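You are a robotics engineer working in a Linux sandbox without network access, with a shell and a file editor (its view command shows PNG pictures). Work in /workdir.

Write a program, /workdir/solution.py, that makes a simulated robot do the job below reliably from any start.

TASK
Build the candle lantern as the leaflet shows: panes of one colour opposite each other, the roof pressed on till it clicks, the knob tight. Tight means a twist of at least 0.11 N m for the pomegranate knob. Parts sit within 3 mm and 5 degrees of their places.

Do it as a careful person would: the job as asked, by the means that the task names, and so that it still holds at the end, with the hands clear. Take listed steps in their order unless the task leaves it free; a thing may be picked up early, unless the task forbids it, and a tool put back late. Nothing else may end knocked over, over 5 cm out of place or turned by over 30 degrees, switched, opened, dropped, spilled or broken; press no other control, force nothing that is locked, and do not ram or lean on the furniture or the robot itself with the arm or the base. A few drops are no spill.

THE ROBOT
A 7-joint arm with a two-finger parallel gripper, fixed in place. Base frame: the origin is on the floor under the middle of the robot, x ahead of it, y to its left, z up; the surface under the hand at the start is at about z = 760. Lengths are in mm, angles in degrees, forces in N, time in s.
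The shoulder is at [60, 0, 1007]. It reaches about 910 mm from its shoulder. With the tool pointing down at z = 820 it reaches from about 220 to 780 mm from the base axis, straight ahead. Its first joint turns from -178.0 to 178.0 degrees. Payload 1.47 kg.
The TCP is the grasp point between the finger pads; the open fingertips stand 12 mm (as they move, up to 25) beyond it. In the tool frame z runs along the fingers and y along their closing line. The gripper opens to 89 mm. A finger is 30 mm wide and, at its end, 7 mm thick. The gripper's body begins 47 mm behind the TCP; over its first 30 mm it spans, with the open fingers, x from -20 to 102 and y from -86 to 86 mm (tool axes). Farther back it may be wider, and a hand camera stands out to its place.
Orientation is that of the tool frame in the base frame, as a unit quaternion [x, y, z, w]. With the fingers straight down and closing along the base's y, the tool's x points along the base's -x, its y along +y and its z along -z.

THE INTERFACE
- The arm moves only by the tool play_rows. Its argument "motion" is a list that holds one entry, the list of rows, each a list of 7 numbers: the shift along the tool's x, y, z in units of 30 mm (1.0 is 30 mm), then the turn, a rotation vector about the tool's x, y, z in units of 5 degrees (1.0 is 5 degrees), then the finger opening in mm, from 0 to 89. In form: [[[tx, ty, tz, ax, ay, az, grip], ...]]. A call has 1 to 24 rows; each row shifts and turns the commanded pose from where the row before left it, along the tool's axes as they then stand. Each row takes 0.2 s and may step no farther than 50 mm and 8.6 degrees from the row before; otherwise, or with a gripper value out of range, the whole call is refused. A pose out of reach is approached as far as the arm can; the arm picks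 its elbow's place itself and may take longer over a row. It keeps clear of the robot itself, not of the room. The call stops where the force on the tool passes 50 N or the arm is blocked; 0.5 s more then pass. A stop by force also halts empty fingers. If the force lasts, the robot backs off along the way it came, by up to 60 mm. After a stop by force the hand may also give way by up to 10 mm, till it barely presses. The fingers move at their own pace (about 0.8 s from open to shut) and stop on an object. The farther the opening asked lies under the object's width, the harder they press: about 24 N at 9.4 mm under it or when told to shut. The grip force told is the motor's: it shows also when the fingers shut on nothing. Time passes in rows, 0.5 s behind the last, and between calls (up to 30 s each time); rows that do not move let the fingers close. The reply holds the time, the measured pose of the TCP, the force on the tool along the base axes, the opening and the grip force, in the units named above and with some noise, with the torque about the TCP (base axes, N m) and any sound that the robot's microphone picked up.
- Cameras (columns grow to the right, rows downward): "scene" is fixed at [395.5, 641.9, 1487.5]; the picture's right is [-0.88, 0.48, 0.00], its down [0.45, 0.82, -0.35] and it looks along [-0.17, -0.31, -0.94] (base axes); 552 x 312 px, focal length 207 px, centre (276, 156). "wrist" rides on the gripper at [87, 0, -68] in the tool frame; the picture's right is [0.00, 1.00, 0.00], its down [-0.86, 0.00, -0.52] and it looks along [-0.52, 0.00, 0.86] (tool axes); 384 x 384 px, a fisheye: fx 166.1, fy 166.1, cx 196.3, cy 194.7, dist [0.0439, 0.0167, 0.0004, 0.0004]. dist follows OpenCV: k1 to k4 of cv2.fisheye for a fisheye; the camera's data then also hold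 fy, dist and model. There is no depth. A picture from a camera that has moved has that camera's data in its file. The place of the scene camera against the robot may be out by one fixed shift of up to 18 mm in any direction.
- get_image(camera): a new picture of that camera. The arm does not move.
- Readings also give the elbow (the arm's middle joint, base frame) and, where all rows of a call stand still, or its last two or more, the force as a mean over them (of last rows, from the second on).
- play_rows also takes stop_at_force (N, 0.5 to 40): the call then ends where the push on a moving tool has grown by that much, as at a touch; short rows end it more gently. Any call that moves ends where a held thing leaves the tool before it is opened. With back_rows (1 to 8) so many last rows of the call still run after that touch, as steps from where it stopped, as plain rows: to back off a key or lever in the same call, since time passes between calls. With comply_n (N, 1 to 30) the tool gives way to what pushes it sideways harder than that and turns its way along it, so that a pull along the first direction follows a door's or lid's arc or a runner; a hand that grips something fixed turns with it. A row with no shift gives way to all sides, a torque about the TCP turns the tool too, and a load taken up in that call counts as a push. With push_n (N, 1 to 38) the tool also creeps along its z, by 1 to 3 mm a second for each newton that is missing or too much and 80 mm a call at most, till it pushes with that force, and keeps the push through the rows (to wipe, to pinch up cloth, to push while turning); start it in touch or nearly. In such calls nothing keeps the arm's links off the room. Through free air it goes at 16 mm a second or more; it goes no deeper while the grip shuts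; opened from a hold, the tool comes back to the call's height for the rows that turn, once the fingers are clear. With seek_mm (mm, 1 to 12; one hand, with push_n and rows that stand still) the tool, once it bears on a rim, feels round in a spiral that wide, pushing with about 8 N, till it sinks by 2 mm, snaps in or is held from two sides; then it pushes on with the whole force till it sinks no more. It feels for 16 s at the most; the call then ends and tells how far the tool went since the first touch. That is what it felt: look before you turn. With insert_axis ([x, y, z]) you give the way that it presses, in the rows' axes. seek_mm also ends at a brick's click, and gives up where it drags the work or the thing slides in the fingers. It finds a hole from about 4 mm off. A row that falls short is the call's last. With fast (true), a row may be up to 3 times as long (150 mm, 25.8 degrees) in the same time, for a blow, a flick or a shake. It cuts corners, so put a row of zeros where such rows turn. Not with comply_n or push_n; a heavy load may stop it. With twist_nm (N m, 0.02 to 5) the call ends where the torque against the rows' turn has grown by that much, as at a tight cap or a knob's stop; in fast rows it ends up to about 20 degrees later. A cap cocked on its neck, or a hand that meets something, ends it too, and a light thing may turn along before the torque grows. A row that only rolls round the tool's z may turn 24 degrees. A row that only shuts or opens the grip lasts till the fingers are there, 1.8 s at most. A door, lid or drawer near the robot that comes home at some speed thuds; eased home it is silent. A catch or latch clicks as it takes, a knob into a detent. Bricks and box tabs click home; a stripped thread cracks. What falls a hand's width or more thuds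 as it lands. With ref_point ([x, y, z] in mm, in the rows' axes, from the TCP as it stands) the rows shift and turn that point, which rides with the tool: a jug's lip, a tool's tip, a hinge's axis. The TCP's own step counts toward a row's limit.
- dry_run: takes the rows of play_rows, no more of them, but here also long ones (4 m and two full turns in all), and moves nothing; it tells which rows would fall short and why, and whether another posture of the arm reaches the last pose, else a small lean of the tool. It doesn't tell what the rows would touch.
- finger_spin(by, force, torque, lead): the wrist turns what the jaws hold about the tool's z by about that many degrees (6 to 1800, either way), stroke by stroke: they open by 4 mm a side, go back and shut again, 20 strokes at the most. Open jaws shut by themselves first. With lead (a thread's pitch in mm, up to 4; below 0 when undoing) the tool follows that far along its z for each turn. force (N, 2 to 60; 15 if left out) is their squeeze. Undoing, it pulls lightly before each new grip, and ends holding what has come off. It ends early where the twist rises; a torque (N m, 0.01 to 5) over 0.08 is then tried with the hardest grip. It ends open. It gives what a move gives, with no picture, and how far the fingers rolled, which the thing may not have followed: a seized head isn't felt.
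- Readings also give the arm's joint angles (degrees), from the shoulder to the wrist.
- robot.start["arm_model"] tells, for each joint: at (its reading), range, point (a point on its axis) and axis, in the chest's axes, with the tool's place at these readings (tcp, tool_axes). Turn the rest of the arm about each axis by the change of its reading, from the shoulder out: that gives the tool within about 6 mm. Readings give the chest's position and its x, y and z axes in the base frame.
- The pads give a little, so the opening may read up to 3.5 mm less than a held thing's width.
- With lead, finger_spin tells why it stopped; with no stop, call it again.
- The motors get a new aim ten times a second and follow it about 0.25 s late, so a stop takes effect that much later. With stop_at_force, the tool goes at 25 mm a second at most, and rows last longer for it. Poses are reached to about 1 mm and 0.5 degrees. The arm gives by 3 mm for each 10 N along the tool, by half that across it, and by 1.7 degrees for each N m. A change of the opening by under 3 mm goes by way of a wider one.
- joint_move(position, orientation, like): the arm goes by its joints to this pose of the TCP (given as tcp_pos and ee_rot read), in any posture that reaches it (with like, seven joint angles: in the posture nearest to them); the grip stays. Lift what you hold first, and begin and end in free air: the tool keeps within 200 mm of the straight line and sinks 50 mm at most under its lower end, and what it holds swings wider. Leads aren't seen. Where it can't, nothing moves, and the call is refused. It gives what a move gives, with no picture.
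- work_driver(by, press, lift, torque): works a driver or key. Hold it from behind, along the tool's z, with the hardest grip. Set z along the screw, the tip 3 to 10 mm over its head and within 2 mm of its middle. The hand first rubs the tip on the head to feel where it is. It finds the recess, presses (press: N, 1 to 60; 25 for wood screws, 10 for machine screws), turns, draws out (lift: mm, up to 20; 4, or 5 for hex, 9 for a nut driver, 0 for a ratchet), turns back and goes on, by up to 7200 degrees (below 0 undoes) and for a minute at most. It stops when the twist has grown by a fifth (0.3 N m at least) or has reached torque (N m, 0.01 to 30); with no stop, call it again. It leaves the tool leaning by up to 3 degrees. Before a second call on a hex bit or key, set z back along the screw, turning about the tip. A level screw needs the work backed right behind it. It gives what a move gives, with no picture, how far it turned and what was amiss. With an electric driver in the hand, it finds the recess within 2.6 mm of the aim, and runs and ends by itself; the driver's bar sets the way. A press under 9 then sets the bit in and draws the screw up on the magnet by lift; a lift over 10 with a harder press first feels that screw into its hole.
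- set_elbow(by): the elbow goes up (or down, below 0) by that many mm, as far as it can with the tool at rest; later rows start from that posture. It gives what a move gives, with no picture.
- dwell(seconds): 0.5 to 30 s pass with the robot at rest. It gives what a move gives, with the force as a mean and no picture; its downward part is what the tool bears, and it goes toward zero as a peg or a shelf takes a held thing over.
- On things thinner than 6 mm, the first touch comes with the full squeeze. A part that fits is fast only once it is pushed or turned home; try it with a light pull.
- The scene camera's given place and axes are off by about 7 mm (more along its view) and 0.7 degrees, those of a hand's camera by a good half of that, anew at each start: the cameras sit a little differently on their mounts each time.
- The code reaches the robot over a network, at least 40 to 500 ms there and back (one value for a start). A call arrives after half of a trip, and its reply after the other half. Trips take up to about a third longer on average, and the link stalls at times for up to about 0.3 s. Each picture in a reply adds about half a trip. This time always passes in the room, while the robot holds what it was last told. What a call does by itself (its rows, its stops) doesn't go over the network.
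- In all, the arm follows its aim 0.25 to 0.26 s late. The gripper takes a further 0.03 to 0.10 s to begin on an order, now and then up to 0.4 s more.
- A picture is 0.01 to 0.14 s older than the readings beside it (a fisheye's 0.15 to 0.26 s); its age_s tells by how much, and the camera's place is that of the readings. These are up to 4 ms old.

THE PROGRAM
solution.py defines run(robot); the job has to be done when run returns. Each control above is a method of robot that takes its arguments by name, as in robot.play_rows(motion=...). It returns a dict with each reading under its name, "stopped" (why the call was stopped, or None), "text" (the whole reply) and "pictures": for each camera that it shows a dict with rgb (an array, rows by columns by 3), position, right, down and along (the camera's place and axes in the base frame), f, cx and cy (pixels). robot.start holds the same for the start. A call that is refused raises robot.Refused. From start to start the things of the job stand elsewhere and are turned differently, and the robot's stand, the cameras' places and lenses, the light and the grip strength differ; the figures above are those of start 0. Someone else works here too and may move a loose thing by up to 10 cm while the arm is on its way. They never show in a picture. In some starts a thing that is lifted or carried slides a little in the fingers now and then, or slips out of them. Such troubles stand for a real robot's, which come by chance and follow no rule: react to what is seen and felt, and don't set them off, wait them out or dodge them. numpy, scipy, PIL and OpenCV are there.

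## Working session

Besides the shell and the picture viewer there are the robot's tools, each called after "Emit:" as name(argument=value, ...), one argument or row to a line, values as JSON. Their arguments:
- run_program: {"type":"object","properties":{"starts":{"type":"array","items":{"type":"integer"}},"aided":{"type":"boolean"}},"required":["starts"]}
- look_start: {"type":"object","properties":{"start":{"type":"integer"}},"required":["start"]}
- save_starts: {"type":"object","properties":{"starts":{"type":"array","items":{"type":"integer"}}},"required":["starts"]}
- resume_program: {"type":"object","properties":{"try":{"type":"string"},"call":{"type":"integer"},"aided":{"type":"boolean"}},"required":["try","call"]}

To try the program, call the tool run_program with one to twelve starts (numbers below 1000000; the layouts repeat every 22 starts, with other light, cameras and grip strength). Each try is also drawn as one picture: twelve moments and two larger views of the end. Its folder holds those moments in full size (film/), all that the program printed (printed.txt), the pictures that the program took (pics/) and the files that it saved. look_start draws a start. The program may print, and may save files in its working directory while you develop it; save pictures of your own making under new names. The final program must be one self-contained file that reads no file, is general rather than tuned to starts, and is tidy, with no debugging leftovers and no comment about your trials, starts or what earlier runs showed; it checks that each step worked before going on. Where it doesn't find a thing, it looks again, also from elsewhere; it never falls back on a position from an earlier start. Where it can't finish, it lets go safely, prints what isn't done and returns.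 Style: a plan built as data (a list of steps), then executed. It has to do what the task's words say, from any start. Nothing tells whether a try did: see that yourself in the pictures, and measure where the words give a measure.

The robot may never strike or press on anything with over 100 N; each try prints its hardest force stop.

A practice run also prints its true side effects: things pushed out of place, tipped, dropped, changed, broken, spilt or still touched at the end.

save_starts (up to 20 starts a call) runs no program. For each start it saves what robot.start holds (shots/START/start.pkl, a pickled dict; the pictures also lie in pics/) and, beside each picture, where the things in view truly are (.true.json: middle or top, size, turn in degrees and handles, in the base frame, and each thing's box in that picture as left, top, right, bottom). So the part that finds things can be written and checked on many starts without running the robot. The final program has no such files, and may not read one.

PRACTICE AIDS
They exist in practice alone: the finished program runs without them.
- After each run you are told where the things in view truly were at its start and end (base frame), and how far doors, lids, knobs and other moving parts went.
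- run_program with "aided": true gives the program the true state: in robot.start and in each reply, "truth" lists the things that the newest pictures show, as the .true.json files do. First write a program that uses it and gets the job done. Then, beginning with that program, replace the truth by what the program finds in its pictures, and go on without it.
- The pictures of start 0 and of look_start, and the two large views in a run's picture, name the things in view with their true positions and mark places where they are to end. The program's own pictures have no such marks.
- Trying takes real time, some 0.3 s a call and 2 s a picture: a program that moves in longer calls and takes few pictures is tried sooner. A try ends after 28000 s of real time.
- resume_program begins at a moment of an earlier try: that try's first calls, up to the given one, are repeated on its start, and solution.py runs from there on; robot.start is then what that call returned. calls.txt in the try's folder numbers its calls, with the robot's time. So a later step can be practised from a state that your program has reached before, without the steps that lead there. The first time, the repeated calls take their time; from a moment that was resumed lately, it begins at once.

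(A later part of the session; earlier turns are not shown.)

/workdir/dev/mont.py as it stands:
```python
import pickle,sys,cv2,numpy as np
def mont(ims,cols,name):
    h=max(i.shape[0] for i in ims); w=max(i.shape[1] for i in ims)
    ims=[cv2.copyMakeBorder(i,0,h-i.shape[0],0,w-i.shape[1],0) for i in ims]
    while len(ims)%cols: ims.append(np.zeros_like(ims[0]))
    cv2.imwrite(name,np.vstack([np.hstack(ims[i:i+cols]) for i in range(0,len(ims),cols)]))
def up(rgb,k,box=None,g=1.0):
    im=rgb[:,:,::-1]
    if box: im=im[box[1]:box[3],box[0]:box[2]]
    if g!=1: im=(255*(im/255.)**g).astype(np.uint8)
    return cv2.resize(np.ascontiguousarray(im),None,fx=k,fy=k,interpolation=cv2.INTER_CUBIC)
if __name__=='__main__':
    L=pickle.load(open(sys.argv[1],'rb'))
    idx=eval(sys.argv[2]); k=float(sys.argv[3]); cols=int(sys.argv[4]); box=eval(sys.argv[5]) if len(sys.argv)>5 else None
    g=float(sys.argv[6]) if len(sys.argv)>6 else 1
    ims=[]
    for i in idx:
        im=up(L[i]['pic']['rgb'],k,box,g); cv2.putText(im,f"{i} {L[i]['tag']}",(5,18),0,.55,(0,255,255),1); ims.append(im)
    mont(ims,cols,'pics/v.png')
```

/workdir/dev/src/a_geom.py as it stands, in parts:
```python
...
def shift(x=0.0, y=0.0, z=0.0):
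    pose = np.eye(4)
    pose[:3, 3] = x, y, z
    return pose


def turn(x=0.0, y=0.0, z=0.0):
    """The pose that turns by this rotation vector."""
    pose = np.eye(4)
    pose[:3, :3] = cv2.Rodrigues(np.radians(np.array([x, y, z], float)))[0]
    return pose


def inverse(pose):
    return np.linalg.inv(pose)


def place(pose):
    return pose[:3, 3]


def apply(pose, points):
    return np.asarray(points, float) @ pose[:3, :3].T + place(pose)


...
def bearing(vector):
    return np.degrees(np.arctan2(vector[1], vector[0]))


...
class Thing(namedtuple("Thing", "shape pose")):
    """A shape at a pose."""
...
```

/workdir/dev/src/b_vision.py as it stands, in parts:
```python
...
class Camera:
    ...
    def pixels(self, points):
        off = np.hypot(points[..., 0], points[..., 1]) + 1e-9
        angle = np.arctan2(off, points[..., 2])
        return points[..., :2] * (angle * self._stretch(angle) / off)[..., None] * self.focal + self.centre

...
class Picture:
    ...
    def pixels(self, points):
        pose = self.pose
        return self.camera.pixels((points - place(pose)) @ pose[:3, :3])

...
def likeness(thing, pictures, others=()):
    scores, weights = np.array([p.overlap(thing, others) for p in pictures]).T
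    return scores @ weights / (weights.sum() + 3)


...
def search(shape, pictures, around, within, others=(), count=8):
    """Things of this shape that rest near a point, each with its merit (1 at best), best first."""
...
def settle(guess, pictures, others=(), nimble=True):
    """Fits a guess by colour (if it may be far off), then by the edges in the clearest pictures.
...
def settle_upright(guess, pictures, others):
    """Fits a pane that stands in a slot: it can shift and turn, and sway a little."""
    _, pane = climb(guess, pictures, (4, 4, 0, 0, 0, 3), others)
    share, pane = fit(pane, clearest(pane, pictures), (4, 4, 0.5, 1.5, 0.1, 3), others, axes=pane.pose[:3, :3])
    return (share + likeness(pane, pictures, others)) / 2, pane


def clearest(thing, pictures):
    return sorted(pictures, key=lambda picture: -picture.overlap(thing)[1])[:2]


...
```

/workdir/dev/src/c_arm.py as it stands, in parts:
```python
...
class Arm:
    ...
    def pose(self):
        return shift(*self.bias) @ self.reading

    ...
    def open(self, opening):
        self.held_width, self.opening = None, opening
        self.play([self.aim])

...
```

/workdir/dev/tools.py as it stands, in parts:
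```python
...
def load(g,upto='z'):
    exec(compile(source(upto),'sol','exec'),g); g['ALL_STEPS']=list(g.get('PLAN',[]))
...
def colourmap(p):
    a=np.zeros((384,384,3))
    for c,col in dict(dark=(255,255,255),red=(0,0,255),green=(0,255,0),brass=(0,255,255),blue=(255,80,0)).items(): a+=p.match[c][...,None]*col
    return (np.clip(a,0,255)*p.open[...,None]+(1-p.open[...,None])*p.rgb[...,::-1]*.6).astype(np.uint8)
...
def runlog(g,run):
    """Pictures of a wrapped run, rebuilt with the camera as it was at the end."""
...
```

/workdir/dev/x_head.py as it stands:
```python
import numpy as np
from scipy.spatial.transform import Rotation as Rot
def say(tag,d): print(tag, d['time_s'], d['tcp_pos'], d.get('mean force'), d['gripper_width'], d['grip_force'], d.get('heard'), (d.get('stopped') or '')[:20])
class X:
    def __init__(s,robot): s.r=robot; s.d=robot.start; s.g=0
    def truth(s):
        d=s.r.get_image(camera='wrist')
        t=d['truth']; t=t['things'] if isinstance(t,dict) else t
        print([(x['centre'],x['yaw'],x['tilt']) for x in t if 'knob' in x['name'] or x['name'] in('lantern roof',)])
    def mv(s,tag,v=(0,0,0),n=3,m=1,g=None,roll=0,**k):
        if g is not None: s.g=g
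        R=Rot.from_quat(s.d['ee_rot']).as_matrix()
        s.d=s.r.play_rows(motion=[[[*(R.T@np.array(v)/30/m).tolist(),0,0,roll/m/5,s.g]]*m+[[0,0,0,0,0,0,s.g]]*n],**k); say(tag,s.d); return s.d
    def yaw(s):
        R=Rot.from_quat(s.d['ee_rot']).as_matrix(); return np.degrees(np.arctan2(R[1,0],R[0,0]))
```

Emit:
resume_program(
  try="018_start2",
  call=92,
  aided=true,
)

```text
start 2: the program ran to its end; ended at 208 s after 18 calls; force stops 0; side effects: lantern roof is still touched; picture: runs/022_start2/film.png
truly, at the start (base frame, mm): lantern frame middle [278.0, 380.0, 819.0], turned -178.0 degrees; lantern candle middle [425.0, 340.0, 786.0], turned 102.0 degrees; red glass pane middle [80.0, 545.0, 821.0], turned -46.0 degrees; green glass pane middle [122.0, 585.0, 821.0], turned -46.0 degrees; red glass pane middle [205.0, 666.0, 821.0], turned -46.0 degrees; green glass pane middle [164.0, 626.0, 821.0], turned -46.0 degrees; lantern roof middle [491.0, 197.0, 802.0], turned -49.0 degrees; pomegranate knob middle [322.0, 241.0, 780.0], turned -158.0 degrees; glass pane board middle [143.0, 606.0, 773.0], turned -46.0 degrees
truly, at the end (base frame, mm): lantern frame middle [278.0, 379.0, 819.0], turned -178.0 degrees; lantern candle middle [425.0, 340.0, 786.0], turned 102.0 degrees; red glass pane middle [80.0, 545.0, 821.0], turned -46.0 degrees; green glass pane middle [122.0, 585.0, 821.0], turned -46.0 degrees; red glass pane middle [205.0, 666.0, 821.0], turned -46.0 degrees; green glass pane middle [164.0, 626.0, 821.0], turned -46.0 degrees; lantern roof middle [278.0, 379.0, 903.0], turned 2.0 degrees; pomegranate knob middle [278.0, 379.0, 955.0], turned -147.0 degrees; glass pane board middle [143.0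, 606.0, 773.0], turned -46.0 degrees; lantern roof board middle [484.0, 216.0, 764.0], turned -45.0 degrees; lantern leaflet middle [643.0, 502.0, 893.0], turned -45.0 degrees
down 178.6 [279.0, 379.3, 966.5] [-1.92, 1.0, 3.04] 29.4 27.7 pop 
turn 183.0 [277.3, 379.9, 966.0] [-4.04, 1.13, 3.48] 29.4 27.9 None 
2.0638651093818265
open 185.2 [277.2, 380.0, 966.0] [-0.12, 0.04, -0.17] 55.8 0.0 None 
[([278.0, 380.0, 903.0], 2.0, 0), ([278.0, 380.0, 955.0], -147.0, 0)]
lower 187.8 [278.7, 378.8, 934.0] [0.19, 0.04, -0.17] 55.8 0.0 None 
grip 189.5 [278.1, 379.6, 934.3] [-0.97, 1.36, 1.01] 36.1 27.6 snap 
press 191.9 [278.1, 379.6, 934.3] [-5.16, -4.82, 16.52] 36.1 27.5 None 
relax 193.3 [278.1, 379.6, 934.3] [-1.86, 4.32, -0.72] 36.1 27.6 None 
up 6 195.3 [278.9, 378.6, 939.8] [-1.23, 0.02, -1.5] 36.1 27.5 pop 
[([278.0, 378.0, 909.0], 2.0, 0), ([279.0, 378.0, 961.0], -147.0, 0)]
down 199.1 [278.0, 379.4, 934.3] [-7.62, -4.52, 14.46] 36.1 27.7 snap 
relax 200.5 [278.0, 379.3, 934.3] [-2.35, 4.09, -1.51] 36.1 28.2 None 
[([278.0, 379.0, 903.0], 2.0, 0), ([278.0, 379.0, 955.0], -147.0, 0)]
up 12 202.7 [278.9, 378.5, 947.0] [-0.11, 0.02, -2.41] 36.1 27.7 pop 
[([278.0, 379.0, 916.0], 2.0, 0), ([278.0, 378.0, 968.0], -147.0, 0)]
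down 206.4 [278.4, 379.0, 934.4] [-6.91, -6.24, 14.6] 36.1 27.6 snap 
relax 207.8 [278.4, 379.0, 934.4] [-2.71, 1.39, -3.65] 36.1 27.4 None 
[([278.0, 379.0, 903.0], 2.0, 0), ([278.0, 379.0, 955.0], -147.0, 0)]
```

```bash
cd /workdir && cp dev/x_head.py solution.py; cat >> solution.py <<'E'
def run(robot):
    x=X(robot)
    x.mv('down',[0,0,-3],m=2)
    for g in (26,29): x.mv('light',g=g)
    x.truth()
    x.mv('down',[0,0,-5],m=4); x.truth()
    x.mv('grip',g=0); x.mv('down',[0,0,-2]); x.truth()
    x.mv('turn',m=12,roll=96); x.truth()
    x.mv('up',[0,0,5],m=4)
    for i in range(4): x.mv('up',[0,0,1.5])
    x.truth()
E
```

```text
(no output)
```

Emit:
resume_program(
  try="018_start2",
  call=92,
  aided=true,
)

```text
start 2: the program ran to its end; ended at 198 s after 17 calls; force stops 0; side effects: lantern knob is still touched; picture: runs/023_start2/film.png
truly, at the start (base frame, mm): lantern frame middle [278.0, 380.0, 819.0], turned -178.0 degrees; lantern candle middle [425.0, 340.0, 786.0], turned 102.0 degrees; red glass pane middle [80.0, 545.0, 821.0], turned -46.0 degrees; green glass pane middle [122.0, 585.0, 821.0], turned -46.0 degrees; red glass pane middle [205.0, 666.0, 821.0], turned -46.0 degrees; green glass pane middle [164.0, 626.0, 821.0], turned -46.0 degrees; lantern roof middle [491.0, 197.0, 802.0], turned -49.0 degrees; pomegranate knob middle [322.0, 241.0, 780.0], turned -158.0 degrees; glass pane board middle [143.0, 606.0, 773.0], turned -46.0 degrees
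truly, at the end (base frame, mm): lantern frame middle [278.0, 380.0, 819.0], turned -178.0 degrees; lantern candle middle [425.0, 340.0, 786.0], turned 102.0 degrees; red glass pane middle [80.0, 545.0, 821.0], turned -46.0 degrees; green glass pane middle [122.0, 585.0, 821.0], turned -46.0 degrees; red glass pane middle [205.0, 666.0, 821.0], turned -46.0 degrees; green glass pane middle [164.0, 626.0, 821.0], turned -46.0 degrees; lantern roof middle [280.0, 379.0, 912.0], turned 3.0 degrees; pomegranate knob middle [280.0, 379.0, 964.0], turned -90.0 degrees; lantern roof board middle [484.0, 216.0, 764.0], turned -45.0 degrees; glass pane board middle [143.0, 606.0, 773.0], turned -46.0 degrees; lantern leaflet middle [643.0, 502.0, 893.0], turned -45.0 degrees
down 177.8 [279.0, 379.4, 969.6] [-0.09, 0.06, -0.87] 29.4 28.2 None 
light 179.2 [279.0, 379.4, 969.9] [-0.32, 0.21, -0.76] 29.4 9.2 None 
light 180.7 [278.9, 379.0, 970.1] [-0.1, -0.92, 0.14] 29.4 1.9 None 
[([278.0, 380.0, 903.0], 2.0, 0), ([278.0, 380.0, 956.0], 6.0, 0)]
down 182.8 [278.8, 379.0, 965.3] [0.18, -0.79, 2.17] 29.4 2.0 None 
[([278.0, 380.0, 903.0], 2.0, 0), ([278.0, 380.0, 956.0], 6.0, 0)]
grip 184.6 [278.8, 379.0, 965.2] [0.23, 0.12, 0.53] 29.4 25.6 None 
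down 186.0 [278.8, 379.0, 965.2] [-0.34, -1.37, 3.64] 29.4 26.1 None 
[([278.0, 380.0, 903.0], 2.0, 0), ([278.0, 380.0, 956.0], 6.0, 0)]
turn 189.7 [277.7, 378.7, 964.7] [-4.32, -1.87, 3.96] 29.4 25.6 pop 
[([278.0, 380.0, 903.0], 2.0, 0), ([278.0, 380.0, 955.0], -90.0, 0)]
up 191.9 [278.2, 378.4, 967.0] [-2.8, 0.47, -1.8] 29.4 25.7 None 
up 193.3 [278.2, 378.2, 967.4] [-3.07, 0.88, -2.54] 29.4 26.0 None 
up 194.7 [278.0, 378.2, 968.7] [-3.14, 0.84, -3.31] 29.4 26.3 None 
up 196.1 [279.0, 377.9, 972.1] [-1.18, 0.04, -1.62] 29.4 25.7 None 
up 197.5 [278.9, 378.0, 973.1] [0.07, 0.08, -2.28] 29.4 25.6 None 
[([280.0, 379.0, 912.0], 3.0, 1), ([280.0, 379.0, 964.0], -90.0, 1)]
```

```bash
cd /workdir && cp dev/x_head.py solution.py; cat >> solution.py <<'E'
def run(robot):
    x=X(robot)
    x.mv('down',[0,0,-3],m=2)
    for g in (26,29): x.mv('light',g=g)
    x.mv('down',[0,0,-5],m=4)
    x.mv('grip',g=0); x.mv('push',n=8,push_n=12)
    for i in range(8): x.mv('turn',m=3,roll=24,push_n=12)
    x.mv('push',n=8,push_n=1); x.truth()
    for i in range(8): x.mv('up',[0,0,1.5])
    x.truth()
E
```

```text
(no output)
```

Emit:
resume_program(
  try="018_start2",
  call=92,
  aided=true,
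)

```text
start 2: the program ran to its end; ended at 215 s after 25 calls; force stops 0; side effects: lantern knob is still touched; picture: runs/024_start2/film.png
truly, at the start (base frame, mm): lantern frame middle [278.0, 380.0, 819.0], turned -178.0 degrees; lantern candle middle [425.0, 340.0, 786.0], turned 102.0 degrees; red glass pane middle [80.0, 545.0, 821.0], turned -46.0 degrees; green glass pane middle [122.0, 585.0, 821.0], turned -46.0 degrees; red glass pane middle [205.0, 666.0, 821.0], turned -46.0 degrees; green glass pane middle [164.0, 626.0, 821.0], turned -46.0 degrees; lantern roof middle [491.0, 197.0, 802.0], turned -49.0 degrees; pomegranate knob middle [322.0, 241.0, 780.0], turned -158.0 degrees; glass pane board middle [143.0, 606.0, 773.0], turned -46.0 degrees
truly, at the end (base frame, mm): lantern frame middle [278.0, 380.0, 819.0], turned -178.0 degrees; lantern candle middle [425.0, 340.0, 786.0], turned 102.0 degrees; red glass pane middle [80.0, 545.0, 821.0], turned -46.0 degrees; green glass pane middle [122.0, 585.0, 821.0], turned -46.0 degrees; red glass pane middle [205.0, 666.0, 821.0], turned -46.0 degrees; green glass pane middle [164.0, 626.0, 821.0], turned -46.0 degrees; lantern roof middle [279.0, 378.0, 914.0], turned 2.0 degrees; pomegranate knob middle [280.0, 377.0, 966.0], turned 173.0 degrees; glass pane board middle [143.0, 606.0, 773.0], turned -46.0 degrees; lantern roof board middle [484.0, 216.0, 764.0], turned -45.0 degrees; lantern leaflet middle [643.0, 502.0, 893.0], turned -45.0 degrees
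down 177.8 [279.0, 379.4, 969.6] [-0.09, 0.06, -0.87] 29.4 28.2 None 
light 179.2 [279.0, 379.4, 969.9] [-0.32, 0.21, -0.76] 29.4 9.2 None 
light 180.7 [278.9, 379.0, 970.1] [-0.1, -0.92, 0.14] 29.4 1.9 None 
down 182.7 [278.7, 378.9, 965.5] [-0.4, -0.49, 2.48] 29.4 2.7 None 
grip 184.3 [278.7, 378.9, 965.4] [-0.23, -0.18, 2.62] 29.4 26.1 None 
push 186.7 [278.7, 378.9, 965.4] [-1.93, -3.81, 11.12] 29.4 26.1 None 
turn 188.5 [278.7, 378.9, 965.0] [-2.06, -4.4, 11.8] 29.4 26.0 pop 
turn 190.3 [278.4, 379.1, 964.9] [-2.55, -4.39, 11.64] 29.4 26.2 None 
turn 192.1 [277.9, 379.0, 964.8] [-5.74, -4.43, 11.7] 29.4 25.7 None 
turn 193.9 [277.4, 379.1, 964.9] [-5.38, -4.19, 11.99] 29.4 26.1 None 
turn 195.7 [277.0, 379.6, 964.7] [-6.12, -2.64, 11.78] 29.4 25.2 None 
turn 197.5 [277.0, 380.2, 964.6] [-5.95, -1.89, 11.7] 29.4 25.9 None 
turn 199.3 [276.9, 380.9, 964.3] [-6.46, -0.77, 11.56] 29.4 25.8 None 
turn 201.1 [277.2, 381.4, 964.1] [-4.71, 0.81, 11.63] 29.4 25.6 None 
push 203.5 [277.2, 379.8, 964.2] [-3.09, 1.83, 2.14] 29.4 25.6 None 
[([279.0, 379.0, 903.0], 2.0, 0), ([279.0, 379.0, 955.0], 174.0, 0)]
up 205.1 [278.0, 379.6, 964.8] [-2.1, 1.5, -2.27] 29.4 26.1 None 
up 206.5 [278.3, 379.1, 966.8] [-1.0, 0.71, -2.46] 29.4 25.4 None 
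up 207.8 [278.5, 379.1, 968.4] [-0.17, 0.11, -2.25] 29.4 26.1 None 
up 209.3 [278.5, 379.1, 969.4] [0.12, -0.14, -2.42] 29.4 26.2 None 
up 210.7 [278.6, 379.0, 971.1] [-0.08, -0.11, -2.29] 29.4 25.7 None 
up 212.0 [278.3, 379.0, 972.2] [-0.17, -0.07, -2.24] 29.4 26.0 None 
up 213.4 [278.5, 378.5, 973.9] [-0.28, 0.14, -2.27] 29.4 25.9 None 
up 214.8 [278.1, 378.1, 975.7] [-0.11, -0.08, -2.33] 29.4 26.0 None 
[([279.0, 378.0, 914.0], 2.0, 1), ([280.0, 377.0, 966.0], 173.0, 1)]
```

```bash
cd /workdir && cp dev/x_head.py solution.py; cat >> solution.py <<'E'
def run(robot):
    x=X(robot)
    x.mv('down',[0,0,-3],m=2)
    x.mv('light',g=29)
    x.mv('down',[0,0,-5],m=4)
    for i in range(3): x.mv('turn',m=3,roll=24)
    x.truth()
    x.mv('grip',g=0); x.mv('push',n=8,push_n=4)
    for i in range(2): x.mv('turn',m=12,roll=60,push_n=4)
    x.mv('push',n=8,push_n=1); x.truth()
    for i in range(8): x.mv('up',[0,0,1.5])
    x.truth()
E
```

```text
(no output)
```

Emit:
resume_program(
  try="018_start2",
  call=92,
  aided=true,
)

```text
start 2: the program ran to its end; ended at 212 s after 22 calls; force stops 0; side effects: lantern knob is still touched; picture: runs/025_start2/film.png
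truly, at the start (base frame, mm): lantern frame middle [278.0, 380.0, 819.0], turned -178.0 degrees; lantern candle middle [425.0, 340.0, 786.0], turned 102.0 degrees; red glass pane middle [80.0, 545.0, 821.0], turned -46.0 degrees; green glass pane middle [122.0, 585.0, 821.0], turned -46.0 degrees; red glass pane middle [205.0, 666.0, 821.0], turned -46.0 degrees; green glass pane middle [164.0, 626.0, 821.0], turned -46.0 degrees; lantern roof middle [491.0, 197.0, 802.0], turned -49.0 degrees; pomegranate knob middle [322.0, 241.0, 780.0], turned -158.0 degrees; glass pane board middle [143.0, 606.0, 773.0], turned -46.0 degrees
truly, at the end (base frame, mm): lantern frame middle [278.0, 380.0, 819.0], turned -178.0 degrees; lantern candle middle [425.0, 340.0, 786.0], turned 102.0 degrees; red glass pane middle [80.0, 545.0, 821.0], turned -46.0 degrees; green glass pane middle [122.0, 585.0, 821.0], turned -46.0 degrees; red glass pane middle [205.0, 666.0, 821.0], turned -46.0 degrees; green glass pane middle [164.0, 626.0, 821.0], turned -46.0 degrees; lantern roof middle [280.0, 379.0, 913.0], turned 2.0 degrees; pomegranate knob middle [280.0, 378.0, 965.0], turned -169.0 degrees; lantern roof board middle [484.0, 216.0, 764.0], turned -45.0 degrees; glass pane board middle [143.0, 606.0, 773.0], turned -46.0 degrees; lantern leaflet middle [643.0, 502.0, 893.0], turned -45.0 degrees
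down 177.8 [278.6, 379.4, 970.4] [-0.1, 0.04, -0.89] 29.4 28.2 None 
light 179.3 [278.9, 379.0, 969.6] [-0.16, -0.56, 0.2] 29.4 0.5 None 
down 181.3 [280.1, 378.4, 965.5] [-0.24, 0.84, 0.34] 29.4 0.1 None 
turn 183.1 [278.8, 378.7, 965.0] [-1.3, -1.7, 0.66] 30.1 1.6 None 
turn 184.9 [278.5, 378.0, 964.9] [-2.5, -1.77, -1.05] 30.1 1.2 None 
turn 186.7 [277.9, 378.9, 965.2] [-4.07, -0.77, -0.28] 30.1 2.4 None 
[([278.0, 380.0, 903.0], 2.0, 0), ([278.0, 380.0, 956.0], -49.0, 0)]
grip 188.5 [277.5, 379.0, 965.4] [-4.22, -0.97, 0.46] 29.7 27.7 None 
push 190.9 [278.2, 379.4, 965.2] [-4.54, -1.99, 3.69] 29.7 28.0 pop 
turn 194.5 [277.9, 379.8, 965.0] [-4.69, -0.82, 4.82] 29.7 28.1 None 
turn 198.1 [277.9, 380.3, 964.8] [-4.49, 0.47, 3.92] 29.2 28.2 None 
push 200.5 [277.8, 380.2, 964.8] [-3.88, 0.85, 1.48] 29.2 27.9 None 
[([278.0, 380.0, 903.0], 2.0, 0), ([278.0, 380.0, 955.0], -169.0, 0)]
up 202.0 [278.1, 379.0, 964.6] [-2.1, 1.39, -0.15] 29.2 27.7 None 
up 203.4 [278.8, 378.8, 966.2] [-2.43, 0.79, -0.52] 29.2 28.0 None 
up 204.8 [278.5, 379.0, 967.7] [-1.29, 0.19, -2.19] 29.2 28.0 None 
up 206.3 [278.9, 378.4, 968.9] [-1.18, 0.71, -2.18] 29.2 27.6 None 
up 207.7 [279.1, 377.9, 970.6] [-0.58, -0.14, -1.99] 29.2 27.9 None 
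up 209.2 [279.2, 377.9, 972.3] [0.13, -0.14, -2.15] 29.2 27.3 None 
up 210.6 [279.0, 378.1, 973.5] [-0.14, 0.19, -2.38] 29.2 27.5 None 
up 212.0 [279.0, 378.3, 974.8] [0.1, -0.08, -2.37] 29.2 27.8 None 
[([280.0, 379.0, 913.0], 2.0, 1), ([280.0, 378.0, 965.0], -169.0, 1)]
```

```bash
cd /workdir && ls runs/020_start8/film; tail -22 runs/020_start8/calls.txt | tr '\n' ';'; python3 - <<'E'
import cv2,numpy as np,glob,pickle
f=sorted(glob.glob('/workdir/runs/020_start8/film/*'))
a=np.hstack([cv2.imread(x) for x in f[-3:]])
L=pickle.load(open('/workdir/runs/020_start13/log.pkl','rb'))
b=np.hstack([L[i]['rgb'][...,::-1] for i in (38,39,40,41)])
w=max(a.shape[1],b.shape[1]); pad=lambda m:np.pad(m,((0,0),(0,w-m.shape[1]),(0,0)))
cv2.imwrite('/tmp/a.png',np.vstack([pad(a),pad(b)]))
E
```

```text
00_0s.png
01_33s.png
02_58s.png
03_116s.png
04_151s.png
05_189s.png
06_253s.png
07_316s.png
08_399s.png
09_502s.png
10_638s.png
11_778s.png
347 745.5 s play_rows;348 747.6 s play_rows;349 750.1 s play_rows;350 751.8 s play_rows;351 753.1 s play_rows;352 754.5 s play_rows;353 756.8 s play_rows;354 757.9 s play_rows;355 759.3 s dwell;356 759.7 s get_image;357 765.0 s play_rows;358 766.1 s play_rows;359 767.2 s play_rows;360 768.4 s play_rows;361 769.5 s play_rows;362 770.6 s play_rows;363 771.8 s play_rows;364 772.9 s play_rows;365 774.0 s play_rows;366 775.1 s play_rows;367 776.2 s play_rows;368 777.4 s play_rows;
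```

View /tmp/a.png

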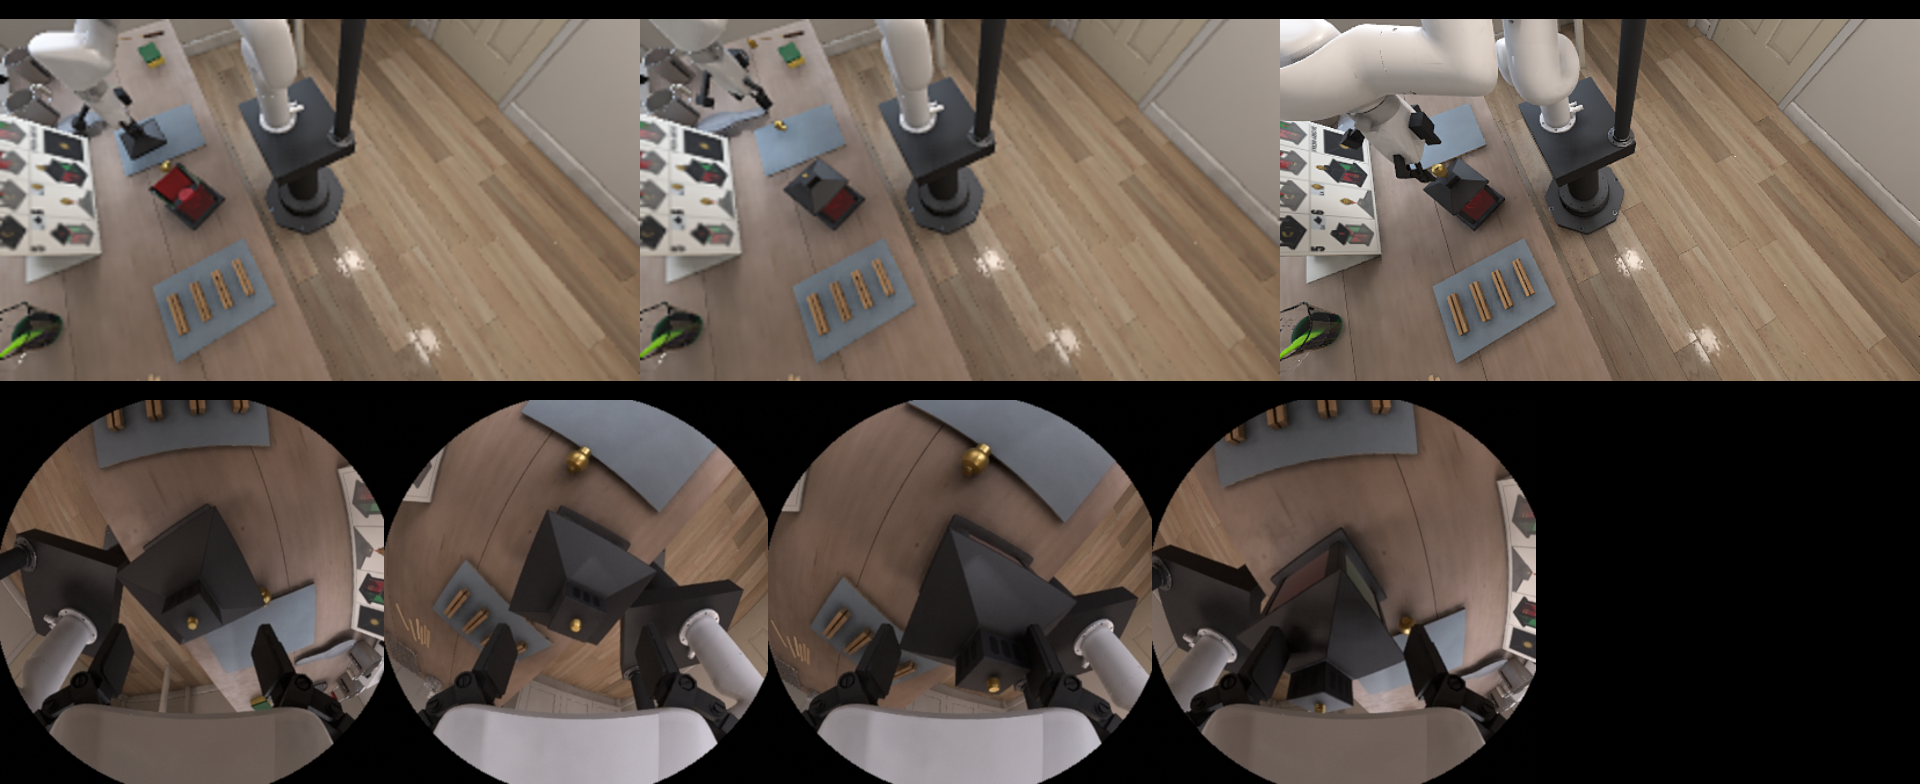

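```bash
cd /workdir/dev && cat > t10.py <<'E'
from tools import *
load(globals())
ims=[]
for run in ('020_start18','020_start3'):
    L,P,cam=runlog(globals(),run)
    S=P[:4]
    tr=[t for e in L[:4] for t in e['truth'] if t['name']=='glass pane board'][0]; print(tr)
    R=Thing(RACK,shift(*tr['centre'][:2],760)@turn(z=tr['yaw']))
    print('true',likeness(R,S),settle(R,S)[0])
    for m,r in search(RACK,S,SHOULDER,FARTHEST): print(round(m,2),r.middle,bearing(r.pose[:3,0]))
    for sl in SLOTS: print([(round(likeness(Thing(p,R.pose@sl),S),2),round(settle_upright(Thing(p,R.pose@sl),S,[])[0],2)) for p in (RED_PANE,GREEN_PANE)])
    p=clearest(R,S)[0]
    ims+=[p.rgb[...,::-1],colourmap(p)]
L,P,cam=runlog(globals(),'020_start18')
cv2.imwrite('/tmp/a.png',np.vstack([np.hstack(ims),np.hstack([P[15].rgb[...,::-1],colourmap(P[15]),P[42].rgb[...,::-1],colourmap(P[42])])]))
E
python3 t10.py
```

```text
{'name': 'glass pane board', 'centre': [207.0, 597.0, 773.0], 'size': [200.0, 260.0, 27.0], 'yaw': -38.0, 'tilt': 0, 'foot_top_z': [760.0, 787.0]}
true 0.6054209 0.7941821118195851
0.82 [541.6  213.5  768.69] 138.07075494587966
0.53 [583.71 216.08 768.33] 48.01784143729083
0.49 [174.84 555.72 766.91] 142.25419637573813
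0.45 [163.93 596.06 767.37] 52.320145078351764
0.22 [911.15 321.01 767.12] 107.99963098880264
0.18 [893.25 333.64 764.33] 8.455468556958305
[(np.float64(0.14), np.float64(0.5)), (np.float64(0.0), np.float64(0.03))]
[(np.float64(0.0), np.float64(0.08)), (np.float64(0.5), np.float64(0.59))]
[(np.float32(-0.03), np.float64(0.1)), (np.float32(0.61), np.float64(0.59))]
[(np.float32(0.65), np.float64(0.66)), (np.float32(-0.03), np.float64(0.61))]
{'name': 'glass pane board', 'centre': [121.0, 650.0, 773.0], 'size': [200.0, 260.0, 27.0], 'yaw': -55.0, 'tilt': 0, 'foot_top_z': [760.0, 787.0]}
true 0.5229867 0.7469666086844284
0.83 [436.68 325.61 767.31] 132.192589846915
0.75 [121.32 649.6  767.64] 124.92884970184234
0.28 [435.77 325.86 769.5 ] 23.599120553180846
0.27 [ 39.46 628.97 767.19] 34.9192894569906
0.25 [620.5  390.   760.14] 46.76065227883557
0.17 [772.21 303.35 763.11] 141.96276253351954
[(np.float64(0.18), np.float64(0.37)), (np.float64(0.0), np.float64(0.1))]
[(np.float64(0.0), np.float64(0.0)), (np.float64(0.2), np.float64(0.35))]
[(np.float64(0.0), np.float64(0.06)), (np.float64(0.39), np.float64(0.43))]
[(np.float64(0.39), np.float64(0.48)), (np.float64(-0.02), np.float64(0.06))]
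```

View /tmp/a.png

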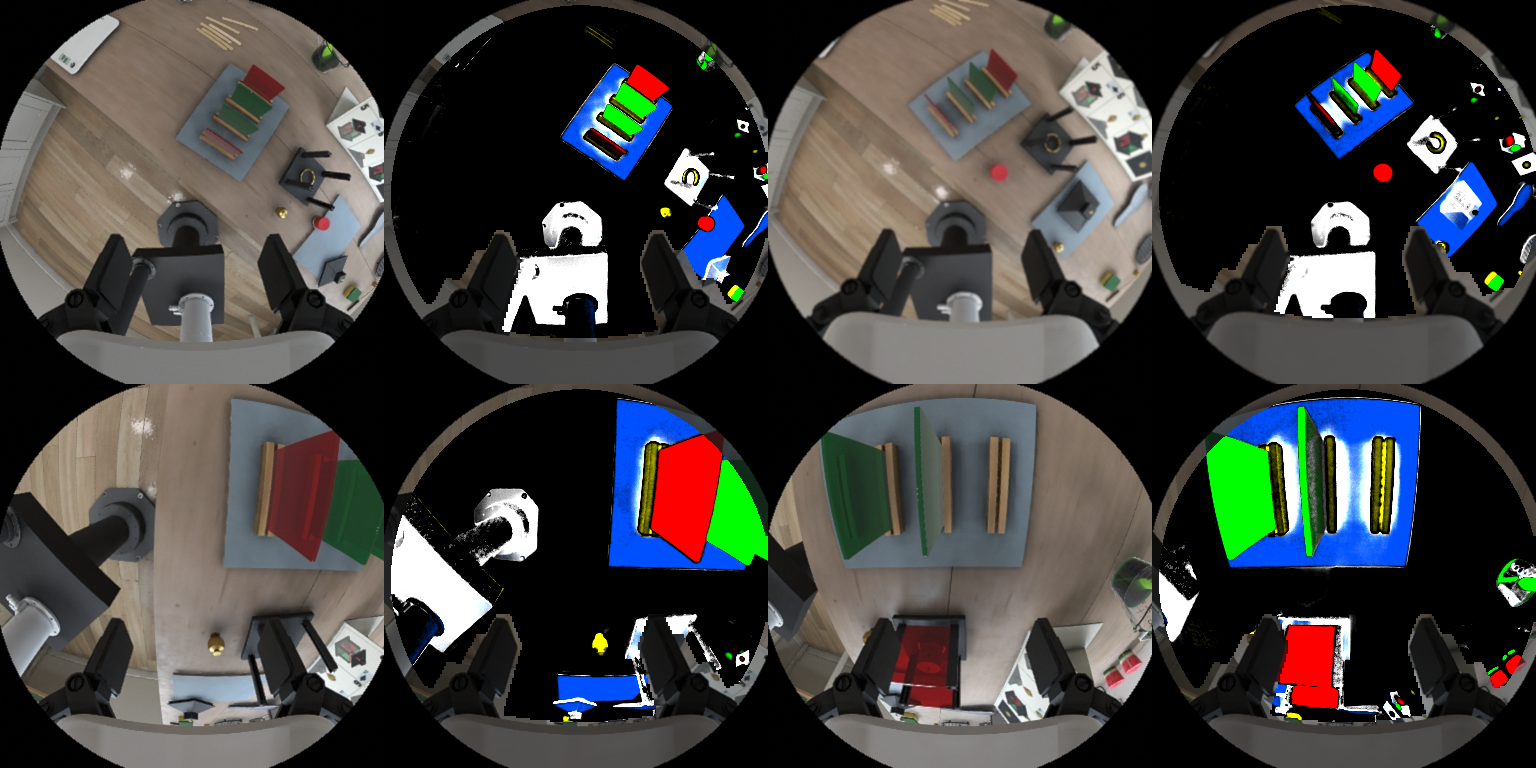

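```bash
cd /workdir/dev && cat > t11.py <<'E'
from tools import *
load(globals())
ims=[]
for run,i,k in (('020_start18',42,0),('020_start12',25,0),('020_start7',31,0),('020_start2',30,0)):
    L,P,cam=runlog(globals(),run)
    tr=[t for t in L[i]['truth'] if t['name']=='glass pane board'][0]
    R=shift(*tr['centre'][:2],760)@turn(z=tr['yaw'])
    x,y=np.meshgrid(np.arange(-60,60,.3),np.arange(-115,115,.3))
    g=apply(R,np.dstack([x,y,np.full(x.shape,27.)]))
    uv=P[i].pixels(g).astype(np.float32)
    im=cv2.remap(P[i].rgb[...,::-1],uv[...,0],uv[...,1],cv2.INTER_CUBIC)
    print(run,apply(inverse(R),place(P[i].pose)))
    for s in (-87,-29,29,87):
        for d in (-8,-2,2,8): cv2.line(im,(0,int((s+d+115)/.3)),(30,int((s+d+115)/.3)),(0,255,255),1)
    ims.append(im)
cv2.imwrite('/tmp/a.png',np.hstack(ims))
E
python3 t11.py; cut -c1-200 ../runs/020_start12/calls.txt | awk '$2>270 && $2<290' | tr '\n' ';'
```

```text
020_start18 [  3.22  51.27 202.97]
020_start12 [ -90.45 -153.42  205.73]
020_start7 [   4.35 -105.67  214.95]
020_start2 [   2.52 -110.83  202.63]
146 270.5 s play_rows;147 272.6 s play_rows;148 273.6 s play_rows;149 275.1 s play_rows;150 275.9 s play_rows;151 280.3 s play_rows;152 281.1 s play_rows;153 282.2 s dwell;154 282.4 s get_image;155 284.5 s play_rows;156 285.6 s dwell;157 285.7 s get_image;158 289.0 s play_rows;
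```

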